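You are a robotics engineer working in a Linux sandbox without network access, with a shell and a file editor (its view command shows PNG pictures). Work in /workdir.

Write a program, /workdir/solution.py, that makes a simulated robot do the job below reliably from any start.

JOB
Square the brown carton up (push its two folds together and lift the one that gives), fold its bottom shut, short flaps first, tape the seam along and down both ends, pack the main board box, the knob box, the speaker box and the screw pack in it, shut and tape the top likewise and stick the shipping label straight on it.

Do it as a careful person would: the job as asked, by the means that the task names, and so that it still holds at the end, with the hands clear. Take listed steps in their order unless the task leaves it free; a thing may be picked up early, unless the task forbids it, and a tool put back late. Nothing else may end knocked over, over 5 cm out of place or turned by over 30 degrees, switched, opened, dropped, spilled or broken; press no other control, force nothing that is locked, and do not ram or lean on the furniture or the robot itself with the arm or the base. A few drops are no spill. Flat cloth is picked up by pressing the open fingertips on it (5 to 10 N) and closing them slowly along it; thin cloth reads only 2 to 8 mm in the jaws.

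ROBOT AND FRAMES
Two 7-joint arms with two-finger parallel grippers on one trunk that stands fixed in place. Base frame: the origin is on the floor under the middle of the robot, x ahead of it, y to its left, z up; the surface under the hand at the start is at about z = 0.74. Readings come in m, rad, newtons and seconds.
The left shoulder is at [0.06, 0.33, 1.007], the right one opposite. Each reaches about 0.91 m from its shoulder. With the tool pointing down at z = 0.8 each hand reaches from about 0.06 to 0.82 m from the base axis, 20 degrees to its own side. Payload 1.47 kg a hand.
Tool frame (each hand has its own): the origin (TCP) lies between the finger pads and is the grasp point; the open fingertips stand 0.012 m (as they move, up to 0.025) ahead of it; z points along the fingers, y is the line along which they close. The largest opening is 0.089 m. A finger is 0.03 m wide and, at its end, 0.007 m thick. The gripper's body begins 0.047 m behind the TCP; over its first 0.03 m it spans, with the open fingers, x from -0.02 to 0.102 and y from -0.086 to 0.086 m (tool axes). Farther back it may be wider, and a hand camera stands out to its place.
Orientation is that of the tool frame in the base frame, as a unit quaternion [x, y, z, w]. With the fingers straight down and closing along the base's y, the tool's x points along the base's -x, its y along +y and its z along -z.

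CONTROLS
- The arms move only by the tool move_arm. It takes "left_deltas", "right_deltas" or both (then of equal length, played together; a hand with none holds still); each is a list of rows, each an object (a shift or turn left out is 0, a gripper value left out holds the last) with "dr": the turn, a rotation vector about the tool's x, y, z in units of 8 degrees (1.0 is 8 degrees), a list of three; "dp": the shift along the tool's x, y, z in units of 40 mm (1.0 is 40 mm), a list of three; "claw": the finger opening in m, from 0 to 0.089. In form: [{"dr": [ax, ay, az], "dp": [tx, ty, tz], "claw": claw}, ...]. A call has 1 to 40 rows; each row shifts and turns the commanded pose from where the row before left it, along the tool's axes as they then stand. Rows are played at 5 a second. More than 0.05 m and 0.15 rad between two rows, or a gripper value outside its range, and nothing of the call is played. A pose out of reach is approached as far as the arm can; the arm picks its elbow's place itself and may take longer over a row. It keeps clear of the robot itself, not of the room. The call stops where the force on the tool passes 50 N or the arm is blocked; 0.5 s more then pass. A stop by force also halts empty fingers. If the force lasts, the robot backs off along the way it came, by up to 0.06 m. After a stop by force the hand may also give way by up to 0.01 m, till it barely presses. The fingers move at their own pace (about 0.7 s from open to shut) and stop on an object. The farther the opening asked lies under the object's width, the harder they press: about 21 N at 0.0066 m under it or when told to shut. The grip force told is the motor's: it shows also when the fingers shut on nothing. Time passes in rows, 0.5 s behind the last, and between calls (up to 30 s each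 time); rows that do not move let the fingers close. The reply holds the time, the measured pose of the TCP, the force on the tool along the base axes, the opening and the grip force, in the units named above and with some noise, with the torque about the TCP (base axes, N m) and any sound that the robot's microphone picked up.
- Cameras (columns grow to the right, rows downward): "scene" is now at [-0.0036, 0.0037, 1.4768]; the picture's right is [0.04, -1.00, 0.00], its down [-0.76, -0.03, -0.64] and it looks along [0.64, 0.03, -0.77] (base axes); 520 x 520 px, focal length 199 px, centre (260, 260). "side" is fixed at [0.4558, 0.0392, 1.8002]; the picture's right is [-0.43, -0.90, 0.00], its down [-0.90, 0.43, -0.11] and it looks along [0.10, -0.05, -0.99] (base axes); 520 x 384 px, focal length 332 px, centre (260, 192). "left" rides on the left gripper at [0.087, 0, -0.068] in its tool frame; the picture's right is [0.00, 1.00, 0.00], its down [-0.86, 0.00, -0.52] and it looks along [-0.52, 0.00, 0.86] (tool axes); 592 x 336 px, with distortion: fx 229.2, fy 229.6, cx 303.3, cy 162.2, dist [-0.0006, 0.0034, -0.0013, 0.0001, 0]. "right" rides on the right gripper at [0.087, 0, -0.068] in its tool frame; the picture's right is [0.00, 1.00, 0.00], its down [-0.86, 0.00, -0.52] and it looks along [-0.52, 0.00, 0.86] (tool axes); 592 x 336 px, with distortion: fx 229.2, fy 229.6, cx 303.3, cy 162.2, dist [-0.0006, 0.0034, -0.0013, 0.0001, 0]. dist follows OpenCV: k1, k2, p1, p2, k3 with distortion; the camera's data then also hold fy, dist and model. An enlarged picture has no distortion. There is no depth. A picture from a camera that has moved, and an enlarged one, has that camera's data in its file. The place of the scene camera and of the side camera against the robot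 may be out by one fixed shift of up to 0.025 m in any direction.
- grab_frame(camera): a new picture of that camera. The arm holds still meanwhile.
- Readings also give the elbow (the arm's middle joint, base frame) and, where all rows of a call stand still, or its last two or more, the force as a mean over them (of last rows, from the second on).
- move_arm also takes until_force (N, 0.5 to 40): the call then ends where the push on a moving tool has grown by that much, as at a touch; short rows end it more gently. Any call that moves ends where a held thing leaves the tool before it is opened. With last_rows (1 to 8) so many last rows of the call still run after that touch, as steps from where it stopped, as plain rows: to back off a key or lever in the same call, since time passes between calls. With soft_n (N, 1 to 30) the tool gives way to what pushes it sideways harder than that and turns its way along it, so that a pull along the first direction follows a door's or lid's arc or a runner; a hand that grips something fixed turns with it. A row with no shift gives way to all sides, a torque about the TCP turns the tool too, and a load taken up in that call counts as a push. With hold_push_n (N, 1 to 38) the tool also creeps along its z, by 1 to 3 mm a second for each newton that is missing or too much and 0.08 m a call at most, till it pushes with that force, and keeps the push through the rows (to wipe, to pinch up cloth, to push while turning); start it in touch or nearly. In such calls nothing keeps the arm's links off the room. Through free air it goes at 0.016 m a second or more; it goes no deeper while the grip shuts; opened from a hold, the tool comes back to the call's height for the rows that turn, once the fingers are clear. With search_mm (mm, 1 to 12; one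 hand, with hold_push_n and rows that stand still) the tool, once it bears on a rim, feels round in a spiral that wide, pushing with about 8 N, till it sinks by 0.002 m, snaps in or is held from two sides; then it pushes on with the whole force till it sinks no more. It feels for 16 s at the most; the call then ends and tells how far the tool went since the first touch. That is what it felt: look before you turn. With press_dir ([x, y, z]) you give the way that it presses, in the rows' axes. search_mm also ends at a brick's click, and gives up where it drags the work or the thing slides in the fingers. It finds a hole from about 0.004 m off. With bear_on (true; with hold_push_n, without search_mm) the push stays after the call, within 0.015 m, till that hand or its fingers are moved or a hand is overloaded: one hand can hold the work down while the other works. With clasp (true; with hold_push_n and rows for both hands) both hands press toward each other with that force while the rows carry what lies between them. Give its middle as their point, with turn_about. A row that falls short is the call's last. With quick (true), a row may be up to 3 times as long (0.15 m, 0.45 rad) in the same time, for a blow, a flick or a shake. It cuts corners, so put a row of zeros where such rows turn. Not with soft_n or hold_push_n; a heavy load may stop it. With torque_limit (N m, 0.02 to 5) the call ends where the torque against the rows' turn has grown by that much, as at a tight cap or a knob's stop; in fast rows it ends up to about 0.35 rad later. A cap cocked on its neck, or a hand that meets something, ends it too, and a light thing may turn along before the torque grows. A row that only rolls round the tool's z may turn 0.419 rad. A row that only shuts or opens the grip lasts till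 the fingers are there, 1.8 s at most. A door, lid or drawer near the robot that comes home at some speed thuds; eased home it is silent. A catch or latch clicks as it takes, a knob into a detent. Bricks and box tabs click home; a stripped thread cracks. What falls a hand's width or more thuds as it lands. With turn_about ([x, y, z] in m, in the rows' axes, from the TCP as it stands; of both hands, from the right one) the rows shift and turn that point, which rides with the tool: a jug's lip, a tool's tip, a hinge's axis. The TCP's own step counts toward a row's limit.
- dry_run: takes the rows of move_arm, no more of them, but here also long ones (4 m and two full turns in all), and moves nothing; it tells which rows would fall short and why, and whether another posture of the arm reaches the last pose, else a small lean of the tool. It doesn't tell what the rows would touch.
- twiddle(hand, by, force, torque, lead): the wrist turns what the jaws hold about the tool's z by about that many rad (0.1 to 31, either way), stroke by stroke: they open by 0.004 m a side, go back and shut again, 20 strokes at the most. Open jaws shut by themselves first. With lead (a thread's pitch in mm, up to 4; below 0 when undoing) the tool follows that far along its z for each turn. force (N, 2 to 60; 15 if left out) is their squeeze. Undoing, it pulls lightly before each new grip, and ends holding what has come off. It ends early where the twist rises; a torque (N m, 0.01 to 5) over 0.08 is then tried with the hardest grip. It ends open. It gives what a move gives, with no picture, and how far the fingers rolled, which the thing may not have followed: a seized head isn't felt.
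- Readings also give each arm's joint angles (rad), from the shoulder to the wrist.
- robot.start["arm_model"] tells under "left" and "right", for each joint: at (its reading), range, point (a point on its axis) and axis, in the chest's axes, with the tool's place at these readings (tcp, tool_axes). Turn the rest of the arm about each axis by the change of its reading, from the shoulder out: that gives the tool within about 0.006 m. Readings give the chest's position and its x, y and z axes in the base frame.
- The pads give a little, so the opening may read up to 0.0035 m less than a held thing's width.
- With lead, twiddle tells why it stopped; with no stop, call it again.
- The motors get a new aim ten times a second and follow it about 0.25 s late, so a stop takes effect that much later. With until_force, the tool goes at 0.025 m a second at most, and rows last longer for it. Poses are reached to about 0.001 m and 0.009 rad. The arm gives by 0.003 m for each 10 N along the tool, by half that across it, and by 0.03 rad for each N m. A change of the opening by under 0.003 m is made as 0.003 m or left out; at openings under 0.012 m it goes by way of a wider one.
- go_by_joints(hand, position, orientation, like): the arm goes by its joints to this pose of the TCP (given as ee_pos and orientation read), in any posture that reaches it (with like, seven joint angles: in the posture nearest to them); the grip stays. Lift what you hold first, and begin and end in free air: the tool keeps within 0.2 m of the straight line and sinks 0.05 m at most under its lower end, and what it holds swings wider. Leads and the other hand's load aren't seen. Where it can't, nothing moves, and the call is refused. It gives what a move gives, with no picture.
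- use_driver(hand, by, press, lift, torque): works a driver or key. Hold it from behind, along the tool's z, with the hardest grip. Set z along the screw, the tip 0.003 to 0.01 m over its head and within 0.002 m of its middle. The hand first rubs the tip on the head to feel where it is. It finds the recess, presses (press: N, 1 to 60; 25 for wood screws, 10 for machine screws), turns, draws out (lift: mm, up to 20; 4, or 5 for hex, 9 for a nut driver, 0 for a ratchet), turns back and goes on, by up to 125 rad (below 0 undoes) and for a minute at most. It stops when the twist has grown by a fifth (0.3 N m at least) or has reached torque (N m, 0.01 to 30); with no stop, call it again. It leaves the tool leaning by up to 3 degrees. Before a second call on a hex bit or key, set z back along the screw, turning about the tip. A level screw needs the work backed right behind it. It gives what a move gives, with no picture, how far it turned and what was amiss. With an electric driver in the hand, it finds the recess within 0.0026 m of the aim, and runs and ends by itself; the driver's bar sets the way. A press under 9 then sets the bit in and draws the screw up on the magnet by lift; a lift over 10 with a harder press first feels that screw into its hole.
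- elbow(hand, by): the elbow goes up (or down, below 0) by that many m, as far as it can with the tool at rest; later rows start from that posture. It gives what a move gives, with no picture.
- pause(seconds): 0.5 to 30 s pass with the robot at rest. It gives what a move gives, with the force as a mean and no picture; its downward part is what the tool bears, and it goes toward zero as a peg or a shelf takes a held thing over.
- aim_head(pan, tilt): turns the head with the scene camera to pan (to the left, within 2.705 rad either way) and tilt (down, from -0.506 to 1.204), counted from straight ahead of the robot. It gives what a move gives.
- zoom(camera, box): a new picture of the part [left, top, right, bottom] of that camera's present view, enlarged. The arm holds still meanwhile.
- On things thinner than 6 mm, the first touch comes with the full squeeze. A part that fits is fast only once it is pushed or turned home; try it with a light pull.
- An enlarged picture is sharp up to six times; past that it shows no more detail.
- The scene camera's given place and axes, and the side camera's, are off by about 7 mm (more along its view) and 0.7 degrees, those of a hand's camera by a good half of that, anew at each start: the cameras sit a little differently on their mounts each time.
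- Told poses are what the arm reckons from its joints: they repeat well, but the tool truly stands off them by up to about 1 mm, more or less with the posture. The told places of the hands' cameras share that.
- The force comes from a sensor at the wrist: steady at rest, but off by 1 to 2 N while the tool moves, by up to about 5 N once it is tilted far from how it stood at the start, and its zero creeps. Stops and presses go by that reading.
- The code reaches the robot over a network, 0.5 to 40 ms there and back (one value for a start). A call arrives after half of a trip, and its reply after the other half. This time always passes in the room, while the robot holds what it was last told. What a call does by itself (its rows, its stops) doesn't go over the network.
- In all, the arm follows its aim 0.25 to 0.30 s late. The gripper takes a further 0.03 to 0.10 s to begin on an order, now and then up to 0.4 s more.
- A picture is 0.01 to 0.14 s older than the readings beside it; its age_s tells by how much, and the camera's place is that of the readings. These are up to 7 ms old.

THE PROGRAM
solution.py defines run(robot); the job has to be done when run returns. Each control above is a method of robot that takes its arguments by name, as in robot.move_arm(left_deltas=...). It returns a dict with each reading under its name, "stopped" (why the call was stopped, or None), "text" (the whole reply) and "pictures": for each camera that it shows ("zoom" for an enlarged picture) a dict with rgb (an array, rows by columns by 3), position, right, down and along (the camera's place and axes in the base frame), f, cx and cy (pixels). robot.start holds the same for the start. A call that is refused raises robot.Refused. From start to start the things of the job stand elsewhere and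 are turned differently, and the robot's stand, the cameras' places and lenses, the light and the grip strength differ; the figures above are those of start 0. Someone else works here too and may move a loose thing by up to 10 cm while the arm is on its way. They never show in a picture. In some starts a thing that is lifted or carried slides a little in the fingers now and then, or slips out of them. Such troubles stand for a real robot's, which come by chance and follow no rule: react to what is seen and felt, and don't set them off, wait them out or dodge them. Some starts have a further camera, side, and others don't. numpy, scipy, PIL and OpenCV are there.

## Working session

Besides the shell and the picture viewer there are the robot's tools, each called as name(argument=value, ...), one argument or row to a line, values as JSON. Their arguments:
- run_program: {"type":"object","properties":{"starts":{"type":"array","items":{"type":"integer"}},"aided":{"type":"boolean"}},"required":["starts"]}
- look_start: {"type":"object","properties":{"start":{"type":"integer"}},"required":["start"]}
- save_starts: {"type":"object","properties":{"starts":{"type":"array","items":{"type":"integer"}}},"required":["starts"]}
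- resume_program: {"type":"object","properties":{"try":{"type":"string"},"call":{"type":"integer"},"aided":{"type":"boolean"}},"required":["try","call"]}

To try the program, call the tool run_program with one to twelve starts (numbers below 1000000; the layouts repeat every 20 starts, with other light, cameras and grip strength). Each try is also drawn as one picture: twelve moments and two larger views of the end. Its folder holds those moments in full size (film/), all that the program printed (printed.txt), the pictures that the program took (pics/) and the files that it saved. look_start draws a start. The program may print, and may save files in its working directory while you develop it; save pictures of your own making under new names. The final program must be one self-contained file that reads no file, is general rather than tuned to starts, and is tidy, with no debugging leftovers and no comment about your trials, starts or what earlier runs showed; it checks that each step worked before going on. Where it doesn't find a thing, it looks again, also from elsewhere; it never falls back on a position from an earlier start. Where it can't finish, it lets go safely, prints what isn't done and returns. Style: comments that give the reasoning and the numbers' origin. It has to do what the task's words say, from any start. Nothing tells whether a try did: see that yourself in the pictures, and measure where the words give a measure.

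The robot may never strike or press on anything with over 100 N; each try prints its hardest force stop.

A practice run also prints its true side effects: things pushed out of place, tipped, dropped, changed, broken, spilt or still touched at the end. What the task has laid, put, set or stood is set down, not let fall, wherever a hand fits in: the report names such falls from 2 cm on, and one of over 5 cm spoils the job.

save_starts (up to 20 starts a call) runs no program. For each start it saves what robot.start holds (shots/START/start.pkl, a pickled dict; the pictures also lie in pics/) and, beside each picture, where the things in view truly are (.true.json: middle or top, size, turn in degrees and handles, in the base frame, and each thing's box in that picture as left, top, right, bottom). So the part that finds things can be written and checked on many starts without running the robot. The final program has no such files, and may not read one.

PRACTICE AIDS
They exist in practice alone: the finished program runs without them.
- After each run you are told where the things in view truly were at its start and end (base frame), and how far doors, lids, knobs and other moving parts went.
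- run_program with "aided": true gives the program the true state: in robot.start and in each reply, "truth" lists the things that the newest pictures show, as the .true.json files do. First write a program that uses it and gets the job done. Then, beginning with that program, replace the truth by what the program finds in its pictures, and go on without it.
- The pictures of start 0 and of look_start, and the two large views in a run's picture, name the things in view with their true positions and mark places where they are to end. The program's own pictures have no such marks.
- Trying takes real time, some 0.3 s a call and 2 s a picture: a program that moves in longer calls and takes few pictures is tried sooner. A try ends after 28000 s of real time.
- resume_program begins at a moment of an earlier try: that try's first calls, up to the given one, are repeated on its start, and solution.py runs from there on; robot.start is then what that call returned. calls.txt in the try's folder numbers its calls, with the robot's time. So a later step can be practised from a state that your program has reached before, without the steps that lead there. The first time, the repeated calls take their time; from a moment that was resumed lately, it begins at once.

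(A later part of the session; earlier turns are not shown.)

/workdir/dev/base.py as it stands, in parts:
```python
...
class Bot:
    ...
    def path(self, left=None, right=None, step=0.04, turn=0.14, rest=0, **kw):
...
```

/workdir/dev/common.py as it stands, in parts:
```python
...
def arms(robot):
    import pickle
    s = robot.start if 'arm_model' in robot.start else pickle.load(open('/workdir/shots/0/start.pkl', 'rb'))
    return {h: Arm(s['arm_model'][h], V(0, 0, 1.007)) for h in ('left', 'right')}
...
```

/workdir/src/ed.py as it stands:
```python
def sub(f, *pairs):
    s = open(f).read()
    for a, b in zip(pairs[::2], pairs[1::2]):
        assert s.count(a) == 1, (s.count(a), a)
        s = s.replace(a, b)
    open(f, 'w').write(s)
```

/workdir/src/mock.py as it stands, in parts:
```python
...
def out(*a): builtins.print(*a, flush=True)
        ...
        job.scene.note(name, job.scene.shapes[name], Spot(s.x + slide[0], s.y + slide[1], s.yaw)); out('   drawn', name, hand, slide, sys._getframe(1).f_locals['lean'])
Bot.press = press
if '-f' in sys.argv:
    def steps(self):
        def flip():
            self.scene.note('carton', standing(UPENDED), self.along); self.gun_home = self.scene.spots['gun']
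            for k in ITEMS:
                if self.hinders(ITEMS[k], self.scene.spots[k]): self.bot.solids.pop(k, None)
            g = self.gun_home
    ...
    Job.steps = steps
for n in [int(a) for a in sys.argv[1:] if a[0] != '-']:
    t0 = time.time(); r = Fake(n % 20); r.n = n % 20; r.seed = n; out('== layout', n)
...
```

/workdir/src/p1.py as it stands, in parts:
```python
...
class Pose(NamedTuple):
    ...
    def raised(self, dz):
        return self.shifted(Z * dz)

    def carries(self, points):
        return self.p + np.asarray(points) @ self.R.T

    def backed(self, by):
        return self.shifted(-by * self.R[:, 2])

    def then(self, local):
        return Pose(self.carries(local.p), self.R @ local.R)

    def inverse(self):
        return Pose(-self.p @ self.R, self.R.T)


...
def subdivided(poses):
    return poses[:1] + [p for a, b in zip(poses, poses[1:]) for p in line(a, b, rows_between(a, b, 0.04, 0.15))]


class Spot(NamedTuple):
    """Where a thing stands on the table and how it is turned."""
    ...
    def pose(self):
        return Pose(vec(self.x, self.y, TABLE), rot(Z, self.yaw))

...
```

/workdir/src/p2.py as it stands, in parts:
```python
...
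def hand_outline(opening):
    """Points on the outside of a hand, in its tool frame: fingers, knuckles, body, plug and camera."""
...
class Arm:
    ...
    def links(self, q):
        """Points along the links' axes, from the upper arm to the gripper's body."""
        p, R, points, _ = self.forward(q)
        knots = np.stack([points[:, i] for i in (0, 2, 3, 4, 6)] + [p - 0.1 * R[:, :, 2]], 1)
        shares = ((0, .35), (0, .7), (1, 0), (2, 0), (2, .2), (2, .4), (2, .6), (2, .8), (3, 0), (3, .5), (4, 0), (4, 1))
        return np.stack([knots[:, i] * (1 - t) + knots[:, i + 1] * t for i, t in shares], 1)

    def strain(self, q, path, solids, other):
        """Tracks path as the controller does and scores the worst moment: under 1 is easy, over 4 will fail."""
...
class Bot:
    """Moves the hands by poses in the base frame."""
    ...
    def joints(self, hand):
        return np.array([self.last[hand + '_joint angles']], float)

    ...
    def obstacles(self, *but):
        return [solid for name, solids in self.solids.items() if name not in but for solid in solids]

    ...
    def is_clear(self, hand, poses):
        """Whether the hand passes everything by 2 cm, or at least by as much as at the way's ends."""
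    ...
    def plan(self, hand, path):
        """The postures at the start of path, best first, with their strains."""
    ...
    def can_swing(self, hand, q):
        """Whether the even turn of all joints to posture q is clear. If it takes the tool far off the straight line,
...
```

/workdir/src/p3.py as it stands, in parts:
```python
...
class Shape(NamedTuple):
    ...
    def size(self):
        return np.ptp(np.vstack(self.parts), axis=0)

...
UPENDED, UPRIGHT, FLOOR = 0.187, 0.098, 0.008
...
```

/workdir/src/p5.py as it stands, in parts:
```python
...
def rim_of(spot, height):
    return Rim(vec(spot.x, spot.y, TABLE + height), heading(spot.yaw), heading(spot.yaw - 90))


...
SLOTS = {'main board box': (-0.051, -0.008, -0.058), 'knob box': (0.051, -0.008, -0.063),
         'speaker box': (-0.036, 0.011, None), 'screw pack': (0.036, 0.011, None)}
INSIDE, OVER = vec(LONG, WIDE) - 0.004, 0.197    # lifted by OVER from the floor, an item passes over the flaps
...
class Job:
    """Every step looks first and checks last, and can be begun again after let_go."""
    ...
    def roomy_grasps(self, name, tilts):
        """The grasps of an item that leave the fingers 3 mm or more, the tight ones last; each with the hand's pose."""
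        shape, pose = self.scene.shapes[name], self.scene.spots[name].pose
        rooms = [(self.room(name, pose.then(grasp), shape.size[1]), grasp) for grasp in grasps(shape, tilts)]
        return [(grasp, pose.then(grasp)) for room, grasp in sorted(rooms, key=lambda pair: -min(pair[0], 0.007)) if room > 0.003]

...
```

```bash
cd /workdir/src; python3 - <<'E'
import ed
ed.sub('mock.py', "Bot.press = press\n", """Bot.press = press
_touch = Bot.touch
def touch(self, hand, goal, force):
    r = _touch(self, hand, goal, force)
    return r or sys._getframe(1).f_code.co_name == 'draw_out'
Bot.touch = touch
""")
E
(OMP_NUM_THREADS=1 python3 mock.py -p -g -r 104 116 111 > /tmp/ma.txt 2>&1 &  OMP_NUM_THREADS=1 python3 mock.py -p -g -r 126 > /tmp/mb.txt 2>&1; OMP_NUM_THREADS=1 python3 mock.py -p -r 13 >> /tmp/mb.txt 2>&1; OMP_NUM_THREADS=1 python3 mock.py -p 13 >> /tmp/mb.txt 2>&1; wait); cat /tmp/ma.txt /tmp/mb.txt | cut -c1-250; cat dv.sh; cat mf.py
```

```text
== layout 104
   e=0.39 ca(0.53 -0.13 92) gu(0.60 -0.55 4) sh(0.69 0.17 4) ma(0.53 0.09 71) kn(0.59 0.23 -112) sp(0.65 0.30 -35) sc(0.44 0.12 -84)
   aside main board box 0.003 True [ 0.53  0.09 71.26] -> [ 0.5   0.24 90.  ]
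   aside knob box 0.003 False [   0.59    0.23 -111.51] -> [   0.59    0.23 -111.51]
   drawn knob box left [-0.1  0.   0. ] 0
   aside knob box 0.003 True [   0.49    0.23 -111.51] -> [0.5 0.2 0. ]
   The carton is packed, taped and labelled.
   sim 311 s, 141 calls, 9 jumps, 0 spins, cpu 66
== layout 116
   e=0.24 ca(0.46 -0.03 95) gu(0.49 -0.54 12) sh(0.53 0.22 27) ma(0.43 0.31 -145) kn(0.34 0.23 179) sp(0.69 0.17 173) sc(0.68 -0.00 16)
   aside screw pack 0.003 True [ 0.68 -0.   15.77] -> [0.38 0.14 0.  ]
   aside main board box 0.003 False [   0.43    0.31 -145.47] -> [   0.43    0.31 -145.47]
   drawn main board box left [0.02  0.035 0.   ] 0
   aside main board box 0.003 True [   0.45    0.34 -145.47] -> [0.56 0.08 0.  ]
   aside speaker box 0.003 True [  0.78   0.15 173.82] -> [  0.4    0.22 180.  ]
   Trouble trying to pack speaker box: the speaker box cannot be taken @pack:884
   aside speaker box 0.003 True [  0.4    0.22 180.  ] -> [  0.4    0.22 180.  ]
   Trouble trying to pack speaker box: the speaker box cannot be taken @pack:884
   Not done: pack speaker box; pack screw pack
   links left carton 0.024 pack:889/set_down:243
   sim 367 s, 174 calls, 12 jumps, 0 spins, cpu 98
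== layout 111
   e=0.24 ca(0.41 -0.16 102) gu(0.45 -0.65 3) sh(0.55 0.11 -12) ma(0.38 0.08 -152) kn(0.35 0.21 -15) sp(0.44 0.21 -115) sc(0.69 0.28 -152)
   aside knob box 0.003 False [ 0.42  0.27 22.28] -> [ 0.42  0.27 22.28]
   drawn knob box left [0.087 0.05  0.   ] 0
   aside knob box 0.003 True [ 0.5   0.32 22.28] -> [ 0.52  0.26 90.  ]
   The carton is packed, taped and labelled.
   sim 303 s, 132 calls, 10 jumps, 2 spins, cpu 50
== layout 126
   e=0.20 ca(0.37 -0.09 103) gu(0.40 -0.55 9) sh(0.49 0.16 -24) ma(0.37 0.16 75) kn(0.39 0.34 154) sp(0.41 0.25 144) sc(0.62 0.38 -49)
   aside main board box 0.003 False [ 0.37  0.16 75.06] -> [ 0.37  0.16 75.06]
   drawn main board box left [-0.02   0.035  0.   ] 0
   aside main board box 0.003 True [ 0.35  0.19 75.06] -> [0.62 0.26 0.  ]
   The carton is packed, taped and labelled.
   sim 297 s, 132 calls, 11 jumps, 2 spins, cpu 59
== layout 13
   aside speaker box 0.003 False [  0.42   0.11 136.  ] -> [  0.42   0.11 136.  ]
   drawn speaker box left [-0.035 -0.061  0.   ] 0
   aside speaker box 0.003 True [  0.39   0.05 136.  ] -> [  0.5    0.26 180.  ]
   The carton is packed, taped and labelled.
   sim 295 s, 129 calls, 13 jumps, 0 spins, cpu 42
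== layout 13
   aside speaker box 0.003 False [  0.42   0.11 136.  ] -> [  0.42   0.11 136.  ]
   drawn speaker box left [-0.05   0.087  0.   ] 0
   aside speaker box 0.003 True [  0.37   0.19 136.  ] -> [ 0.52  0.26 90.  ]
   The carton is packed, taped and labelled.
   sim 264 s, 114 calls, 13 jumps, 0 spins, cpu 71
#!/bin/bash
# dv.sh LAST TRIES [rundir step [patch]]  -> dev build
cd /workdir/src
if [ -n "$3" ]; then R="('$3', $4)"; grep "^#$4 " ../runs/$3/log.txt; else R=None; fi
echo "KEEP = True; LAST = $1; TRIES = $2; RESUME = $R; PATCH = '''$5'''" > /tmp/cfg.py
cat p1.py p2.py p3.py p4.py p5.py devlog.py drops.py /tmp/cfg.py x2.py > ../solution.py
python3 -c "import ast;ast.parse(open('/workdir/solution.py').read())"
import sys, re
n = bad = 0
for f in sys.argv[1:]:
    for b in open(f).read().split('== layout ')[1:]:
        n += 1; L = b.strip().split('\n')
        odd = [l for l in L[1:] if not re.search(r'hand-hand|The carton is|aside .* 0.003 True|^   sim |e=0|strain right -[23]\.\d+ tape', l)]
        if odd:
            bad += 'Not done' in b; seen = []
            for l in odd:
                l = re.sub(r' @\S+$', '', l)[:150]
                if l not in seen and 'Not done' not in l: seen.append(l)
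            print('==', L[0], 'FAILED' * ('Not done' in b), L[1].strip() if 'Not done' in b else ''); print('\n'.join(seen))
print(n, 'layouts', bad, 'failed')
```

```bash
cd /workdir/src; cat p3.py p4.py
```

```text
# ---------------------------------------------------------------- things

# A colour is log(R/B), 2 log(G/sqrt(RB)) and a little of log brightness, each less the table's.
# Shade, exposure and a camera's colour cast drop out of the first two.
BROWN, ORANGE, BLUE = vec(0.74, 0.06, 0), vec(1.35, 0.26, 0), vec(-0.6, -0.03, 0)
WHITE, PINK, GREEN, YELLOW = vec(0.24, -0.05, 0), vec(0.47, -0.61, 0), vec(-0.08, 0.92, 0), vec(1.7, 1.04, 0)
PAPER, DARK = vec(0.19, -0.02, 0.05), vec(0.1, -0.05, -0.13)

# How far a fit may go from its first guess: shifts along x, y and z, turns about them, and leans of y and z toward x.
ON_TABLE = vec(0.05, 0.05, 0, 0, 0, 0.5, 0, 0)
IN_HAND = vec(0.01, 0.002, 0.01, 0, 0, 0, 0, 0)
FLOATING, SKEWED, LEANING = (ON_TABLE + np.eye(8)[i] * spread for i, spread in ((2, 0.05), (6, 0.03), (7, 0.5)))


def box(x, y, z):
    """The corners of a box; a single number stands for plus and minus that."""
    return block(*[(-v, v) if np.isscalar(v) else v for v in (x, y, z)])


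def drum(x, y, radius, z):
    return np.array([vec(x, y, level) + radius * heading(a) for a in range(0, 360, 15) for level in z])


class Shape(NamedTuple):
    """What a thing looks like, in its own frame, whose origin is on the table."""
    colour: np.ndarray
    parts: tuple            # convex parts whose common outline is looked for
    period: float = 180     # it looks the same when turned by this
    vague: tuple = ()       # parts of uncertain place that may hide some of that outline
    bulk: tuple = ()        # parts of other colours, which only count as obstacles
    ground: np.ndarray = vec(0, 0, 0)    # the colour that it is seen against
    give: np.ndarray = ON_TABLE
    slope: float = 0
    rest: Pose = Pose(0 * X, np.eye(3))    # for a thing that has tumbled, where its usual frame is

    @property
    def size(self):
        return np.ptp(np.vstack(self.parts), axis=0)

    @property
    def corners(self):
        return np.vstack(self.parts + self.bulk)

    def solids(self, spot):
        upright = [part - self.slope * part[:, 2:] * X for part in self.parts + self.vague + self.bulk]
        return [Solid(Spot(*spot.pose.carries((low + high) / 2)[:2], spot.yaw), (*(high - low)[:2], high[2]), self.slope)
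                for low, high in ((part.min(0), part.max(0)) for part in upright)]


# Sizes are measured on the things. An item's long side is its x.
ITEMS = {'main board box': Shape(PINK, (box(0.0525, 0.026, (0, 0.026)),)),
         'knob box': Shape(WHITE, (box(0.039, 0.021, (0, 0.028)),)),
         'speaker box': Shape(GREEN, (box(0.023, 0.023, (0, 0.03)),), 90),
         'screw pack': Shape(YELLOW, (drum(0, 0, 0.023, (0, 0.033)),), 15)}


def on_its_side(shape):
    _, width, height = shape.size
    return Shape(shape.colour, (shape.parts[0][:, (0, 2, 1)] + (0, -height / 2, width / 2),))


# The tape gun lies on its side. Its x runs from the handle to the roller, along the handle's middle.
GUN = Shape(BLUE, (box((-0.15, -0.025), 0.0102, (0.0145, 0.0435)), drum(0.037, 0.027, 0.0357, (0.0545,))), 360,
            bulk=(drum(0.037, 0.027, 0.0535, (0, 0.057)), box((0.03, 0.154), (-0.048, 0.005), (0, 0.058))))
ROLL, ROLLER = vec(0.037, 0.027, 0.029), vec(0.1415, -0.036, 0.029)    # their middles; the roller is 0.012 in radius
HUB = Shape(BLUE, (drum(0.0385, 0.0255, 0.0357, (0.0566,)),), ground=ORANGE, give=IN_HAND)    # as seen from close by

# The gun is held just behind its roll, where its weight twists the grip least.
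GUN_GRASP, HANDLE = Pose(vec(-0.04, 0, 0.038), frame(-Z, X)), 0.021

# Plate up, it rests tilted onto its handle's end, and the plate hides the front of the handle and most of the hub.
FLIP = Pose(vec(-0.002, 0, 0.056), rot(Y, -4) @ rot(X, 180))
FLIPPED = Shape(BLUE, (FLIP.carries(box((-0.15, -0.04), 0.0102, (0.0145, 0.0435))),
                       FLIP.carries([p for p in drum(0.037, 0.027, 0.0357, (0.003,)) if p[1] > 0.04])), 360,
                vague=(FLIP.carries(box((-0.037, 0.08), (-0.015, 0.041), (0,))),), bulk=tuple(map(FLIP.carries, GUN.bulk)),
                rest=FLIP)


def on_edge(roll, pitch, height):
    """The gun with its roll upright, and the roll's middle so high over the origin."""
    rest = placing(ROLL, Z * height, rot(Y, pitch) @ rot(X, roll))
    return Shape(BLUE, (rest.carries(GUN.parts[0]),), 360, bulk=tuple(map(rest.carries, GUN.bulk)), rest=rest)


# The ways in which a thing may lie after a fall. On edge, the gun rests on any two of its roll, roller and handle.
FALLEN = {'gun': (GUN, FLIPPED, on_edge(-90, 49, 0.0535), on_edge(-90, -22, 0.0535), on_edge(90, -7, 0.0615)),
          **{name: (shape, on_its_side(shape)) for name, shape in ITEMS.items()}}

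# The label lies on the feeder and stands out over its front; x points from its front to its back.
LABEL = Shape(PAPER, (box(0.057, 0.046, (0.075,)),), 360, bulk=(box((-0.033, 0.085), 0.06, (0, 0.075)),), ground=DARK)

# The leaflet leans back from its lower edge. Only its lower part is seen against the table.
SLOPE = 0.51
LEAFLET = Shape(WHITE, (np.vstack([box((SLOPE * z,), 0.21, (z,)) for z in (0, 0.118)]),), 360,
                vague=(np.vstack([box((SLOPE * z,), 0.21, (z,)) for z in (0.108, 0.265)]),
                       box((0.01, 0.193), 0.21, (0, 0.003))),
                bulk=(np.vstack([box((SLOPE * z, SLOPE * z + 0.1), 0.21, (z,)) for z in (0, 0.265)]),), slope=SLOPE)

# The carton's x runs along its long walls. LONG and WIDE are half its outside, WALL is its height.
LONG, WIDE, WALL, FLAP = 0.119, 0.0935, 0.096, 0.092
END = WALL / 2 + FLAP
# The rim's height over the table: standing on the top flaps, and on the shut bottom. FLOOR is the floor's inside.
UPENDED, UPRIGHT, FLOOR = 0.187, 0.098, 0.008

# Flat, its origin is the middle of the long wall that lies on the table, and the fold at -x is a little raised.
FLAT = Shape(BROWN, (box(0.113, END, (0, 0.003)), box((-0.293, -0.067), END, (0.0105, 0.0135)),
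                     np.vstack([box((0.113,), END - 0.004, (0.0065,)), box((-0.063,), END - 0.004, (0.0135,))]),
                     np.vstack([box((-0.117,), END - 0.004, (0,)), box((-0.293,), END - 0.004, (0.007,))]),
                     np.vstack([box((0.115,), WALL / 2, (0, 0.0065)), box((-0.295,), WALL / 2, (0.007, 0.0135))])), 360)
TUBE = Shape(BROWN, (box(LONG - 0.004, END, (0, 2 * WIDE)), box(LONG, END - 0.008, (0.004, 2 * WIDE - 0.004))),
             give=LEANING)


STUCK_LABEL = Shape(PAPER, (box(0.057, 0.046, (UPRIGHT + 0.002,)),), ground=BROWN)


def standing(rim, shut=False):
    """The carton with its rim so high over the table."""
    flaps = () if shut else (box(LONG + 0.004, WIDE + 0.004, (rim + 0.004, rim + FLAP)),)
    walls = (box(LONG - 0.004, WIDE, (0.001, rim + 0.003 * shut)), box(LONG, WIDE - 0.004, (0.008, rim - 0.002)))
    return Shape(BROWN, walls, vague=flaps, give=SKEWED)


# ---------------------------------------------------------------- seeing

def moved(pose, by):
    lean = np.array([[1, by[6], math.sin(by[7])], [0, 1, 0], [0, 0, math.cos(by[7])]]) if len(by) > 6 else np.eye(3)
    return Pose(pose.carries(by[:3]), pose.R @ Rotation.from_rotvec(by[3:6]).as_matrix() @ lean)


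def spot_of(pose):
    return Spot(*pose.p[:2], math.degrees(math.atan2(pose.R[1, 0], pose.R[0, 0])))


def sample(image, uv):
    return cv2.remap(image, np.float32(uv - 0.5), None, cv2.INTER_LINEAR, borderMode=cv2.BORDER_REPLICATE)


class Edges(NamedTuple):
    """Points on a thing's outline, and where the picture shows its edge beside each."""
    local: np.ndarray
    normals: np.ndarray
    seen: np.ndarray
    sharp: np.ndarray

    def misfit(self, view, pose):
        return ((view.project(pose.carries(self.local)) - self.seen) * self.normals).sum(1)


class View:
    """A picture without distortion. The camera's axes are right, down and along."""

    def __init__(self, picture):
        self.told = self.camera = Pose(vec(*picture['position']),
                                       np.column_stack([picture[k] for k in ('right', 'down', 'along')]))
        self.f, self.centre = picture['f'], vec(picture['cx'], picture['cy'])
        self.size = vec(*picture['rgb'].shape[1::-1])
        r, g, b = np.log(cv2.GaussianBlur(np.float32(picture['rgb']), (0, 0), 0.7) + 4).transpose(2, 0, 1)
        self.colours = np.dstack([r - b, 2 * g - r - b, 0.05 * (r + g + b)])

    def project(self, points):
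        local = (points - self.camera.p) @ self.camera.R
        return self.centre + self.f * local[..., :2] / np.maximum(local[..., 2:], 0.01)

    def onto(self, uv, z):
        """Where the rays through these pixels meet the level z."""
        rays = np.hstack([(uv - self.centre) / self.f, np.ones((len(uv), 1))]) @ self.camera.R.T
        return self.camera.p + rays * (z - self.camera.p[2]) / rays[:, 2:]

    def shows(self, uv):
        return ((uv > 4) & (uv < self.size - 4)).all(-1)

    def scale(self, point):
        """Pixels to a metre, at this point."""
        return self.f / np.linalg.norm(point - self.camera.p)

    def likeness(self, colour, ground=vec(0, 0, 0)):
        apart = np.linalg.norm((self.colours - colour)[..., :2], axis=2)
        return np.float32(np.clip(1.15 - apart / np.linalg.norm(colour - ground), 0, 1))

    def depth(self, shape, point):
        """How far each pixel's colour lies along the way from the ground's to the thing's, with print closed over."""
        way, width = shape.colour - shape.ground, 2 * int(0.003 * self.scale(point)) + 1
        depth = np.float32(np.clip((self.colours - shape.ground) @ way / (way @ way), -0.1, 1.15))
        return cv2.morphologyEx(depth, cv2.MORPH_CLOSE, np.ones((width, width)))

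    def outline(self, shape, pose):
        """Points every few pixels along the visible outline, in the thing's frame, with their outward normals."""
        hulls = []
        for part in shape.parts + shape.vague:
            uv = self.project(pose.carries(part))
            order = cv2.convexHull(np.float32(uv), returnPoints=False)[:, 0]
            sides = np.roll(uv[order], -1, 0) - uv[order]
            lengths = np.linalg.norm(sides, axis=1)
            hulls.append((part[order], uv[order], sides[:, ::-1] * (1, -1) / lengths[:, None], lengths))
        local, normals = [], []
        for corners, _, outward, lengths in hulls[:len(shape.parts)]:
            for a, b, normal, count in zip(corners, np.roll(corners, -1, 0), outward, np.minimum(lengths // 5 + 1, 60)):
                local += [a + (b - a) * (k + 0.5) / count for k in range(int(count))]
                normals += [normal] * int(count)
        local, normals = np.array(local), np.array(normals)
        beside = self.project(pose.carries(local)) + 0.5 * normals
        free = self.shows(beside)
        for _, corners, outward, _ in hulls:
            free &= ((beside[:, None] - corners) * outward).sum(2).max(1) > 0
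        return local[free], normals[free]

    def edges(self, shape, pose, reach, depth):
        """Looks across the outline, by reach either way, for the step from the thing's colour to the ground's."""
        local, normals = self.outline(shape, pose)
        if len(local) < 10:
            return None
        uv, span = self.project(pose.carries(local)), max(reach * self.scale(pose.p), 3)
        across = np.arange(-span - 3, span + 3, 0.25)
        profiles = sample(depth, uv[:, None] + across[:, None] * normals[:, None])
        slope = np.arange(-12, 13) * np.exp(-(np.arange(-12, 13) / 7) ** 2)
        steps = cv2.filter2D(profiles, -1, -2 * slope[None] / abs(slope).sum())
        best = (steps * (1 - 0.5 * abs(across) / span) * (abs(across) <= span)).argmax(1)
        return Edges(local, normals, uv + across[best, None] * normals, steps[np.arange(len(best)), best] > 0.2)

    def fit(self, shape, guess):
        """Moves the outline onto the picture's edges. Returns the pose and the share of the outline borne out."""
        depth, give, by = self.depth(shape, guess.p), shape.give, np.zeros(8)
        for reach in np.geomspace(min(shape.size[:2].min() / 3, 0.04), 0.003, 5):
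            edges = self.edges(shape, moved(guess, by * give), reach, depth)
            if edges is None:
                return guess, 0
            slack = max(reach * self.scale(guess.p) / 4, 0.7)
            by = least_squares(lambda t: np.append(edges.misfit(self, moved(guess, t * give)) * edges.sharp / slack, t),
                               by, loss='cauchy', max_nfev=12).x
        pose = moved(guess, by * give)
        near = abs(edges.misfit(self, pose)) < max(0.0025 * self.scale(pose.p), 1.5)
        inside = sample(self.likeness(shape.colour, shape.ground), (edges.seen - 2 * edges.normals)[None])[0]
        return pose, np.mean(near & edges.sharp & (inside > 0.35)) * (abs(by[6]) < 5)    # so skew, it fits from any side

    def search(self, shape, around, radius, yaws, allowed=lambda spot: True):
        """The best fit within radius of around. Unless the thing is plainly there, fits start where a stencil of the
        outline best matches the colour."""
        fits = [self.fit(shape, around.pose)]
        if fits[0][1] > 0.92 and spot_of(fits[0][0]).matches(around, 0.02, 10) and allowed(spot_of(fits[0][0])):
            return fits[0]
        cell, level = shape.size[:2].min() / 12, TABLE + np.vstack(shape.parts)[:, 2].mean()
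        rim = int(np.linalg.norm(np.vstack(shape.parts), axis=1).max() / cell) + 4
        steps = np.arange(-int(radius / cell) - rim, int(radius / cell) + rim + 1) * cell
        grid = np.dstack([*np.meshgrid(around[0] + steps, around[1] + steps), np.full((len(steps),) * 2, level)])
        uv = self.project(grid)
        alike = self.likeness(shape.colour, shape.ground) * self.depth(shape, Spot(*around).pose.p).clip(0, 1)
        plan = sample(alike, uv) * self.shows(uv)
        matches = []
        for yaw in yaws:
            stencil = np.zeros((2 * rim + 1,) * 2, np.float32)
            for part in shape.parts + shape.vague:
                shadow = self.onto(self.project(Spot(*around[:2], yaw).pose.carries(part)), level)[:, :2] - vec(*around[:2])
                cv2.fillConvexPoly(stencil, cv2.convexHull(np.int32(np.round(shadow / cell + rim))), 1)
            border = cv2.dilate(stencil, np.ones((5, 5))) - stencil
            matches.append(cv2.matchTemplate(np.float32(plan), stencil / stencil.sum() - border / border.sum(), cv2.TM_CCORR))
        matches = np.array(matches)
        while len(fits) < 7 and matches.max() > 0.06:
            turn, row, column = np.unravel_index(matches.argmax(), matches.shape)
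            matches[:, max(row - 5, 0):row + 6, max(column - 5, 0):column + 6] = 0
            fits.append(self.fit(shape, Spot(*grid[row + rim, column + rim, :2], yaws[turn]).pose))
        return max([fit for fit in fits if allowed(spot_of(fit[0]))], key=lambda fit: fit[1], default=(None, 0))

    def table_colour(self):
        """The table fills a good third of the work area, and but for the gun's handle nothing there is bluer."""
        uv = self.project(block(np.arange(0.45, 0.7, 0.01), np.arange(-0.6, 0.35, 0.01), (TABLE,)))
        colours = sample(self.colours, uv[None, self.shows(uv)])[0]
        ranked = colours[colours[:, 0].argsort()]
        return np.median(ranked[len(ranked) // 10:len(ranked) // 3], 0)


def calibrate(views, guess):
    """Finds how each camera sits on its mount from (camera, view) pairs of the flat carton.

    A hand camera's errors change sides when the hand is turned round, so the views together fix the carton's
    place; the carton in turn fixes the scene camera. The spreads are those stated for the cameras."""
    cameras = ('scene',) + HANDS
    spread = np.concatenate([[0.02] * 3, [0.01] * 3] + [[0.003] * 3, [0.005] * 3] * 2 + [ON_TABLE])

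    def place(t):
        mounts = dict(zip(cameras, (t * spread)[:18].reshape(3, 6)))
        for camera, view in views:
            view.camera = moved(view.told, mounts[camera])
        return mounts, moved(guess, (t * spread)[18:])

    # Each view is first fitted alone, so that its edges are the right ones whatever its camera's error.
    sights = []
    for _, view in views:
        pose = view.fit(FLAT._replace(give=vec(0.01, 0.01, 0.02, 0.02, 0.02, 0.02, 0, 0)), view.fit(FLAT, guess)[0])[0]
        sights.append((view, view.edges(FLAT, pose, 0.003, view.depth(FLAT, pose.p))))
    if any(edges is None for _, edges in sights):
        return None, None, 1

    def misfits(t):
        pose = place(t)[1]
        return np.concatenate([edges.misfit(view, pose)[edges.sharp] / view.scale(pose.p) for view, edges in sights])

    t = np.zeros(len(spread))
    for slack in (0.01, 0.002):
        t = least_squares(lambda t: np.append(misfits(t) / slack, t), t, loss='soft_l1').x
    return (*place(t), np.median(abs(misfits(t))))

class Scene:
    """Takes the pictures, and keeps where the things were last seen."""

    def __init__(self, bot):
        self.bot, self.shapes, self.spots = bot, {}, {}
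        self.whole = {hand: View(bot.last['pictures'][hand]) for hand in HANDS}
        self.rides = {hand: bot.pose(hand).inverse().then(self.whole[hand].told) for hand in HANDS}
        self.mounts = {camera: np.zeros(6) for camera in ('scene',) + HANDS}
        self.tints = {}      # the table's colour in each camera
        self.table = None    # the table's outline
        self.fallen = set()

    def note(self, name, shape, spot):
        self.shapes[name], self.spots[name], self.bot.solids[name] = shape, spot, shape.solids(spot)
        return spot

    def view(self, camera, points):
        """An enlarged picture of these points."""
        whole = self.whole[camera]
        if camera in HANDS:
            self.bot.call('pause', seconds=0.5)    # a picture is older than the readings, so the hand has to rest
            whole.camera = self.bot.pose(camera).then(self.rides[camera])
        uv = whole.project(points)
        half = whole.size / 2 * np.clip((np.ptp(uv, axis=0) / whole.size).max(), 1 / 6, 0.98)
        middle = np.clip((uv.min(0) + uv.max(0)) / 2, half, whole.size - half)
        corners = np.append(middle - half, middle + half).clip(0, np.tile(whole.size, 2))
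        view = View(self.bot.call('zoom', camera=camera, box=corners.tolist())['pictures']['zoom'])
        view.camera = moved(view.told, self.mounts[camera])
        if camera not in self.tints:
            self.tints[camera] = view.table_colour()
        view.colours -= self.tints[camera]
        return view

    def view_of(self, shape, around, radius, camera='scene'):
        return self.view(camera, np.vstack([Spot(*around).pose.carries(np.vstack(shape.parts)) + corner
                                            for corner in box(radius + 0.015, radius + 0.015, (0,))]))

    def margin(self, point):
        """How far inside the table's edge a point lies."""
        return cv2.pointPolygonTest(self.table, (float(point[0]), float(point[1])), True)

    def look(self, name, shape, around, radius, camera='scene', turn=180):
        """Looks for a thing within radius and turn of around. Returns its pose, or None."""
        def allowed(spot):
            inside = name not in ('carton', 'leaflet') and clearance(spot.pose.p + Z * 0.02, self.bot.obstacles(name, *ITEMS)) < 0
            return self.margin(spot) > -0.02 and not inside and abs(wrapped(spot.yaw - around.yaw, shape.period)) < turn + 10

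        def search(shape):
            most = min(turn, shape.period / 2)
            yaws = around.yaw + np.arange(-most, most + 1, 10)
            pose, share = view.search(shape, around, radius, yaws, allowed)
            if name in self.fallen and 0 < share < 0.8 and radius > 0.1:    # a tall thing looks different from there
                pose, share = view.search(shape, spot_of(pose), 0.1, yaws, allowed)
            return pose, share, shape

        view = self.view_of(shape, around, radius, camera)
        pose, share, shape = max(map(search, FALLEN[name] if name in self.fallen else [shape]), key=lambda fit: fit[1])
        if share < 0.6:
            return None
        if radius > 2 * shape.size.max():    # it was small in that picture
            return self.look(name, shape, spot_of(pose), 0.02, camera, 20)
        spot = spot_of(pose)
        self.note(name, shape, spot._replace(yaw=around.yaw + wrapped(spot.yaw - around.yaw, shape.period)))
        return pose

    def overlook(self, hand, around, height=0.3):
        """Holds a hand's camera straight over a place, or as near to that as the arm reaches and the things allow."""
        arm, point = self.bot.arms[hand], vec(around[0], around[1], TABLE)
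        for height in np.arange(height, 0.55, 0.02):
            eye = point + Z * height + arm.pull(point, 0.87 - height / 2)
            pose = Pose(eye, frame(point - eye, np.cross(point - arm.points[1], Z))).then(self.rides[hand].inverse())
            if gap(hand_outline(0.089), [pose], self.bot.obstacles()) > 0.03:
                break
        self.bot.reach(hand, pose)
        self.bot.grip(hand, 0.089)

    def locate(self, name, shape=None, around=None, radius=0.12, hands=HANDS, turn=180):
        """Finds a thing from the head; failing that with these hands out of the way, and then from above."""
        shape, around = shape or self.shapes[name], around or self.spots[name]
        pose = self.look(name, shape, around, radius, turn=turn)
        if pose is None and hands:
            self.bot.park(*hands)
            pose = self.look(name, shape, around, radius + 0.1, turn=turn)
        if pose is not None and name in self.fallen:    # how it lies now is seen better from near by
            pose, around = None, self.spots[name]
        places = [(around.x, around.y), *block((0.45, 0.75), (0.25, -0.15, -0.55), (0,))]
        for place in places:
            hand = 'left' if place[1] > -0.1 else 'right'
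            if pose is None and hand in set(hands) - set(self.bot.held) and math.dist(place[:2], around[:2]) < radius + 0.25:
                self.overlook(hand, place, 0.3 + shape.size[2] * 0.6)
                pose = self.look(name, shape, Spot(*place[:2], around.yaw), 0.25, hand, turn)
                self.bot.park(hand)
        expect(pose is not None, 'the %s is not to be seen' % name)
        self.fallen.discard(name)
        return pose

    def stands(self, name, distance=0.004, angle=2):
        """Whether a thing still stands where it was seen, though arms may hide half of it now."""
        shape, spot = self.shapes[name], self.spots[name]
        pose, share = self.view_of(shape, spot, 0.02).fit(shape, spot.pose)
        return share > 0.3 and spot_of(pose).matches(spot, distance, angle, shape.period)

    def gun_has_slid(self):
        """The right hand's camera looks straight onto the hub of the gun in its jaws. The nose is 2.3 times as far from
        the grip as the hub is, and may be off by 8 mm."""
        meant = self.bot.pose('right').then(GUN_GRASP.inverse())
        pose, share = self.view('right', meant.carries(GUN.corners)).fit(HUB, meant)
        along, _, across = meant.inverse().carries(pose.p)
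        print('in hand', round(along, 4), round(across, 4), share)
        return share < 0.7 or math.hypot(along, 2.3 * across) > 0.008

    def survey(self):
        """Finds the table and all things on it, and calibrates the cameras."""
        bot = self.bot
        bot.call('aim_head', pan=0.0, tilt=0.95)
        bot.park(*HANDS)
        self.whole['scene'] = View(bot.call('grab_frame', camera='scene')['pictures']['scene'])
        self.trace_table()
        # The head's height is known only to some 3 cm. How far off the table the carton seems to lie corrects it.
        pose = self.look('carton', FLAT._replace(give=FLOATING), Spot(0.5, -0.12, 90), 0.25, turn=50)
        if pose is not None:
            self.mounts['scene'][:3] -= (pose.p[2] - TABLE) * self.whole['scene'].told.R[2]
        self.locate('leaflet', LEAFLET, Spot(0.8, -0.15, 0), 0.25, (), turn=30)
        self.locate('carton', FLAT, Spot(0.5, -0.12, 90), 0.25, turn=50)
        self.calibrate()
        self.trace_table()
        self.locate('leaflet', hands=(), turn=10)
        self.locate('label', LABEL, Spot(0.68, 0.12, 0), 0.25, turn=50)
        self.locate('gun', GUN, Spot(0.58, -0.55, 0), 0.22)
        for name, shape in ITEMS.items():
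            self.locate(name, shape, Spot(0.56, 0.1, 0), 0.33)

    def trace_table(self):
        """The table's outline is the hull of the large patches of its colour."""
        grid = block(np.arange(0.1, 1.2, 0.005), np.arange(-1, 0.7, 0.005), (TABLE,)).reshape(220, -1, 3)
        view = self.view('scene', box((0.25, 1), (-0.8, 0.5), (TABLE,)))
        uv = view.project(grid)
        alike = np.linalg.norm(cv2.blur(sample(view.colours, uv), (3, 3)) * (1, 1, 1.8), axis=2) < 0.1
        patches = cv2.morphologyEx(np.uint8(alike & view.shows(uv)), cv2.MORPH_OPEN, np.ones((5, 5)))
        _, labels, stats, _ = cv2.connectedComponentsWithStats(patches)
        large = (stats[labels, cv2.CC_STAT_AREA] > 1000) & (labels > 0)
        expect(large.any(), 'the table is not to be seen')
        self.table = cv2.convexHull(np.float32(grid[large, :2]))

    def calibrate(self):
        """Each hand looks at the flat carton from both sides."""
        self.locate('carton', turn=20)
        spot, views = self.spots['carton'], []
        for hand in HANDS:
            for lean, x, back, height in ((31, -1, 0.1, 0.24), (0, 1, 0.08, 0.27)):
                local = Pose(vec(-0.09 + SIDE[hand] * 0.05, back, height), leaning(Y, lean, x * Y))
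                pose = spot.pose.then(local)
                self.bot.reach(hand, pose.shifted(self.bot.arms[hand].pull(pose.p, 0.64)))
                views.append((hand, self.view_of(FLAT, spot, 0.03, hand)))
            self.bot.park(hand)
        expect(self.stands('carton'), 'the carton has been moved')
        views.append(('scene', self.view_of(FLAT, spot, 0.03)))
        mounts, pose, misfit = calibrate(views, spot.pose)
        expect(misfit < 0.0005, 'the cameras do not agree')
        self.mounts = mounts
        self.note('carton', FLAT, spot_of(pose))
```

```bash
cd /workdir/src; cat > /tmp/d116.py <<'E'
import sys
src = open('mock.py').read()
src = src.replace("for n in [int(a)", """_w = Job.way_in
def way_in(self, name):
    r = _w(self, name)
    if not r and name == 'speaker box' and self.scene.spots[name].x < 0.5:
        shape, carton = self.scene.shapes[name], self.scene.spots['carton']
        out(self.scene.spots)
        width, place = shape.size[1], rim_of(carton, 0).at(*SLOTS[name][:2])
        for grasp, at in self.roomy_grasps(name, (0, 10, -10)):
            for turn in np.arange(0, 360, max(shape.period, 30)):
                slot = Spot(*place[:2], carton.yaw + turn)
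                to = slot.pose.raised(FLOOR).then(grasp)
                way = [at.raised(FLOOR + OVER), to.raised(OVER), to]
                spread = abs(carton.pose.inverse().then(to).carries(hand_outline(width + 0.01))).max(0)
                if (spread[:2] < INSIDE - 0.004).all():
                    out(at.R[:, 0], at.R[:, 2], to.R[:, 0], self.bot.plan('left', [at.backed(0.13), at] + way)[1].min(), self.bot.plan('left', [at.backed(0.13), at])[1].min(), self.bot.plan('left', way)[1].min())
        sys.exit()
    return r
Job.way_in = way_in
for n in [int(a)""")
exec(src)
E
OMP_NUM_THREADS=1 python3 /tmp/d116.py -p -g -r 116 2>&1 | cut -c1-600
```

```text
== layout 116
   e=0.24 ca(0.46 -0.03 95) gu(0.49 -0.54 12) sh(0.53 0.22 27) ma(0.43 0.31 -145) kn(0.34 0.23 179) sp(0.69 0.17 173) sc(0.68 -0.00 16)
   aside screw pack 0.003 True [ 0.68 -0.   15.77] -> [0.38 0.14 0.  ]
   aside main board box 0.003 False [   0.43    0.31 -145.47] -> [   0.43    0.31 -145.47]
   drawn main board box left [0.02  0.035 0.   ] 0
   aside main board box 0.003 True [   0.45    0.34 -145.47] -> [0.56 0.08 0.  ]
   aside speaker box 0.003 True [  0.78   0.15 173.82] -> [  0.4    0.22 180.  ]
{'carton': Spot(x=0.47, y=-0.135, yaw=90), 'gun': Spot(x=0.4894780278708024, y=-0.5384453652057427, yaw=12.071169929756827), 'label': Spot(x=0.5274702563996786, y=0.21678971323962307, yaw=27.28770872468415), 'leaflet': Spot(x=0.7046450461504129, y=-0.25, yaw=0), 'main board box': Spot(x=np.float64(0.46199999999999997), y=np.float64(-0.186), yaw=np.int64(90)), 'knob box': Spot(x=np.float64(0.46199999999999997), y=np.float64(-0.08400000000000002), yaw=np.int64(270)), 'speaker box': Spot(x=np.float64(0.4000000000000001), y=np.float64(0.22000000000000003), yaw=180), 'screw pack': Spot(x=np.float64
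[-1.  0.  0.] [ 0.  0. -1.] [0. 1. 0.] 3.3074329292630265 0.06521378996769223 3.2940348139463573
[ 1. -0.  0.] [ 0.  0. -1.] [0. 1. 0.] 0.9426598287206427 0.03564719463631538 0.942343909995142
[-0.985  0.    -0.174] [ 0.174 -0.    -0.985] [ 0.     0.985 -0.174] 3.145446957652042 0.11570316568506067 3.145431122747528
```

```bash
cd /workdir/src; python3 - <<'E'
s = open('/tmp/d116.py').read()
s = s.replace("""        sys.exit()""", """                    bot = self.bot; path = [at.backed(0.13), at] + way; arm = bot.arms['left']; oth = bot.arms['right'].links(bot.joints('right'))[0]
                    starts, strains = bot.plan('left', path)
                    straight = subdivided([bot.pose('left'), path[0]])
                    out('  straight', arm.strain(bot.joints('left'), straight[1:] + subdivided(path), bot.obstacles(), oth), bot.is_clear('left', straight), bot.joints('left'))
                    for q, s in list(zip(starts, strains))[:8]: out('   ', q, round(s, 2), bot.can_swing('left', q))
        sys.exit()""")
open('/tmp/d116.py', 'w').write(s)
E
OMP_NUM_THREADS=1 python3 /tmp/d116.py -p -g -r 116 2>&1 | cut -c1-200 | tail -32
```

```text
   aside speaker box 0.003 True [  0.78   0.15 173.82] -> [  0.4    0.22 180.  ]
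{'carton': Spot(x=0.47, y=-0.135, yaw=90), 'gun': Spot(x=0.4894780278708024, y=-0.5384453652057427, yaw=12.071169929756827), 'label': Spot(x=0.5274702563996786, y=0.21678971323962307, yaw=27.287708724
[-1.  0.  0.] [ 0.  0. -1.] [0. 1. 0.] 3.3074329292630265 0.06521378996769223 3.2940348139463573
  straight [8.482] True [[-2.635  0.664  2.487  2.09  -0.385  1.605 -0.051]]
    [-0.87  -0.651  1.108  2.505  0.666  1.071  2.922] 3.31 False
    [-0.882 -0.665  1.117  2.504  0.68   1.081  2.911] 3.33 False
    [-0.887 -0.671  1.12   2.503  0.686  1.085  2.906] 3.33 False
    [-0.865 -0.646  1.105  2.506  0.66   1.068  2.927] 3.34 False
    [-0.893 -0.678  1.124  2.502  0.692  1.09   2.901] 3.34 False
    [-0.925 -0.72   1.145  2.497  0.731  1.118  2.87 ] 3.4 False
    [-0.939 -0.739  1.153  2.495  0.748  1.132  2.857] 3.42 False
    [-0.951 -0.756  1.16   2.493  0.763  1.144  2.845] 3.44 False
[ 1. -0.  0.] [ 0.  0. -1.] [0. 1. 0.] 0.9426598287206427 0.03564719463631538 0.942343909995142
  straight [3.414] True [[-2.635  0.664  2.487  2.09  -0.385  1.605 -0.051]]
    [-0.024 -0.299  0.331  2.546  0.124  0.883  0.214] 0.94 False
    [-0.024 -0.299  0.331  2.546  0.124  0.883  0.214] 0.94 False
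    [-0.021 -0.299  0.328  2.546  0.123  0.883  0.215] 0.94 False
    [-0.034 -0.3    0.341  2.546  0.128  0.884  0.211] 0.94 False
    [-0.01  -0.298  0.318  2.546  0.119  0.883  0.218] 0.94 False
    [-0.007 -0.298  0.314  2.546  0.117  0.883  0.219] 0.94 False
    [ 0.004 -0.297  0.304  2.546  0.113  0.882  0.223] 0.94 False
    [ 0.007 -0.296  0.301  2.546  0.112  0.882  0.224] 0.94 False
[-0.985  0.    -0.174] [ 0.174 -0.    -0.985] [ 0.     0.985 -0.174] 3.145446957652042 0.11570316568506067 3.145431122747528
  straight [8.059] True [[-2.635  0.664  2.487  2.09  -0.385  1.605 -0.051]]
    [-0.664 -0.891  1.013  2.704  0.854  0.997  2.855] 3.15 False
    [-0.663 -0.89   1.012  2.704  0.853  0.996  2.856] 3.15 False
    [-0.648 -0.874  1.002  2.706  0.837  0.982  2.868] 3.15 False
    [-0.633 -0.857  0.991  2.708  0.82   0.968  2.881] 3.15 False
    [-0.61  -0.833  0.973  2.712  0.794  0.948  2.901] 3.15 False
    [-0.61  -0.833  0.973  2.712  0.794  0.948  2.901] 3.15 False
    [-0.585 -0.809  0.954  2.715  0.767  0.928  2.922] 3.16 False
    [-0.711 -0.949  1.045  2.696  0.908  1.048  2.814] 3.17 False
```

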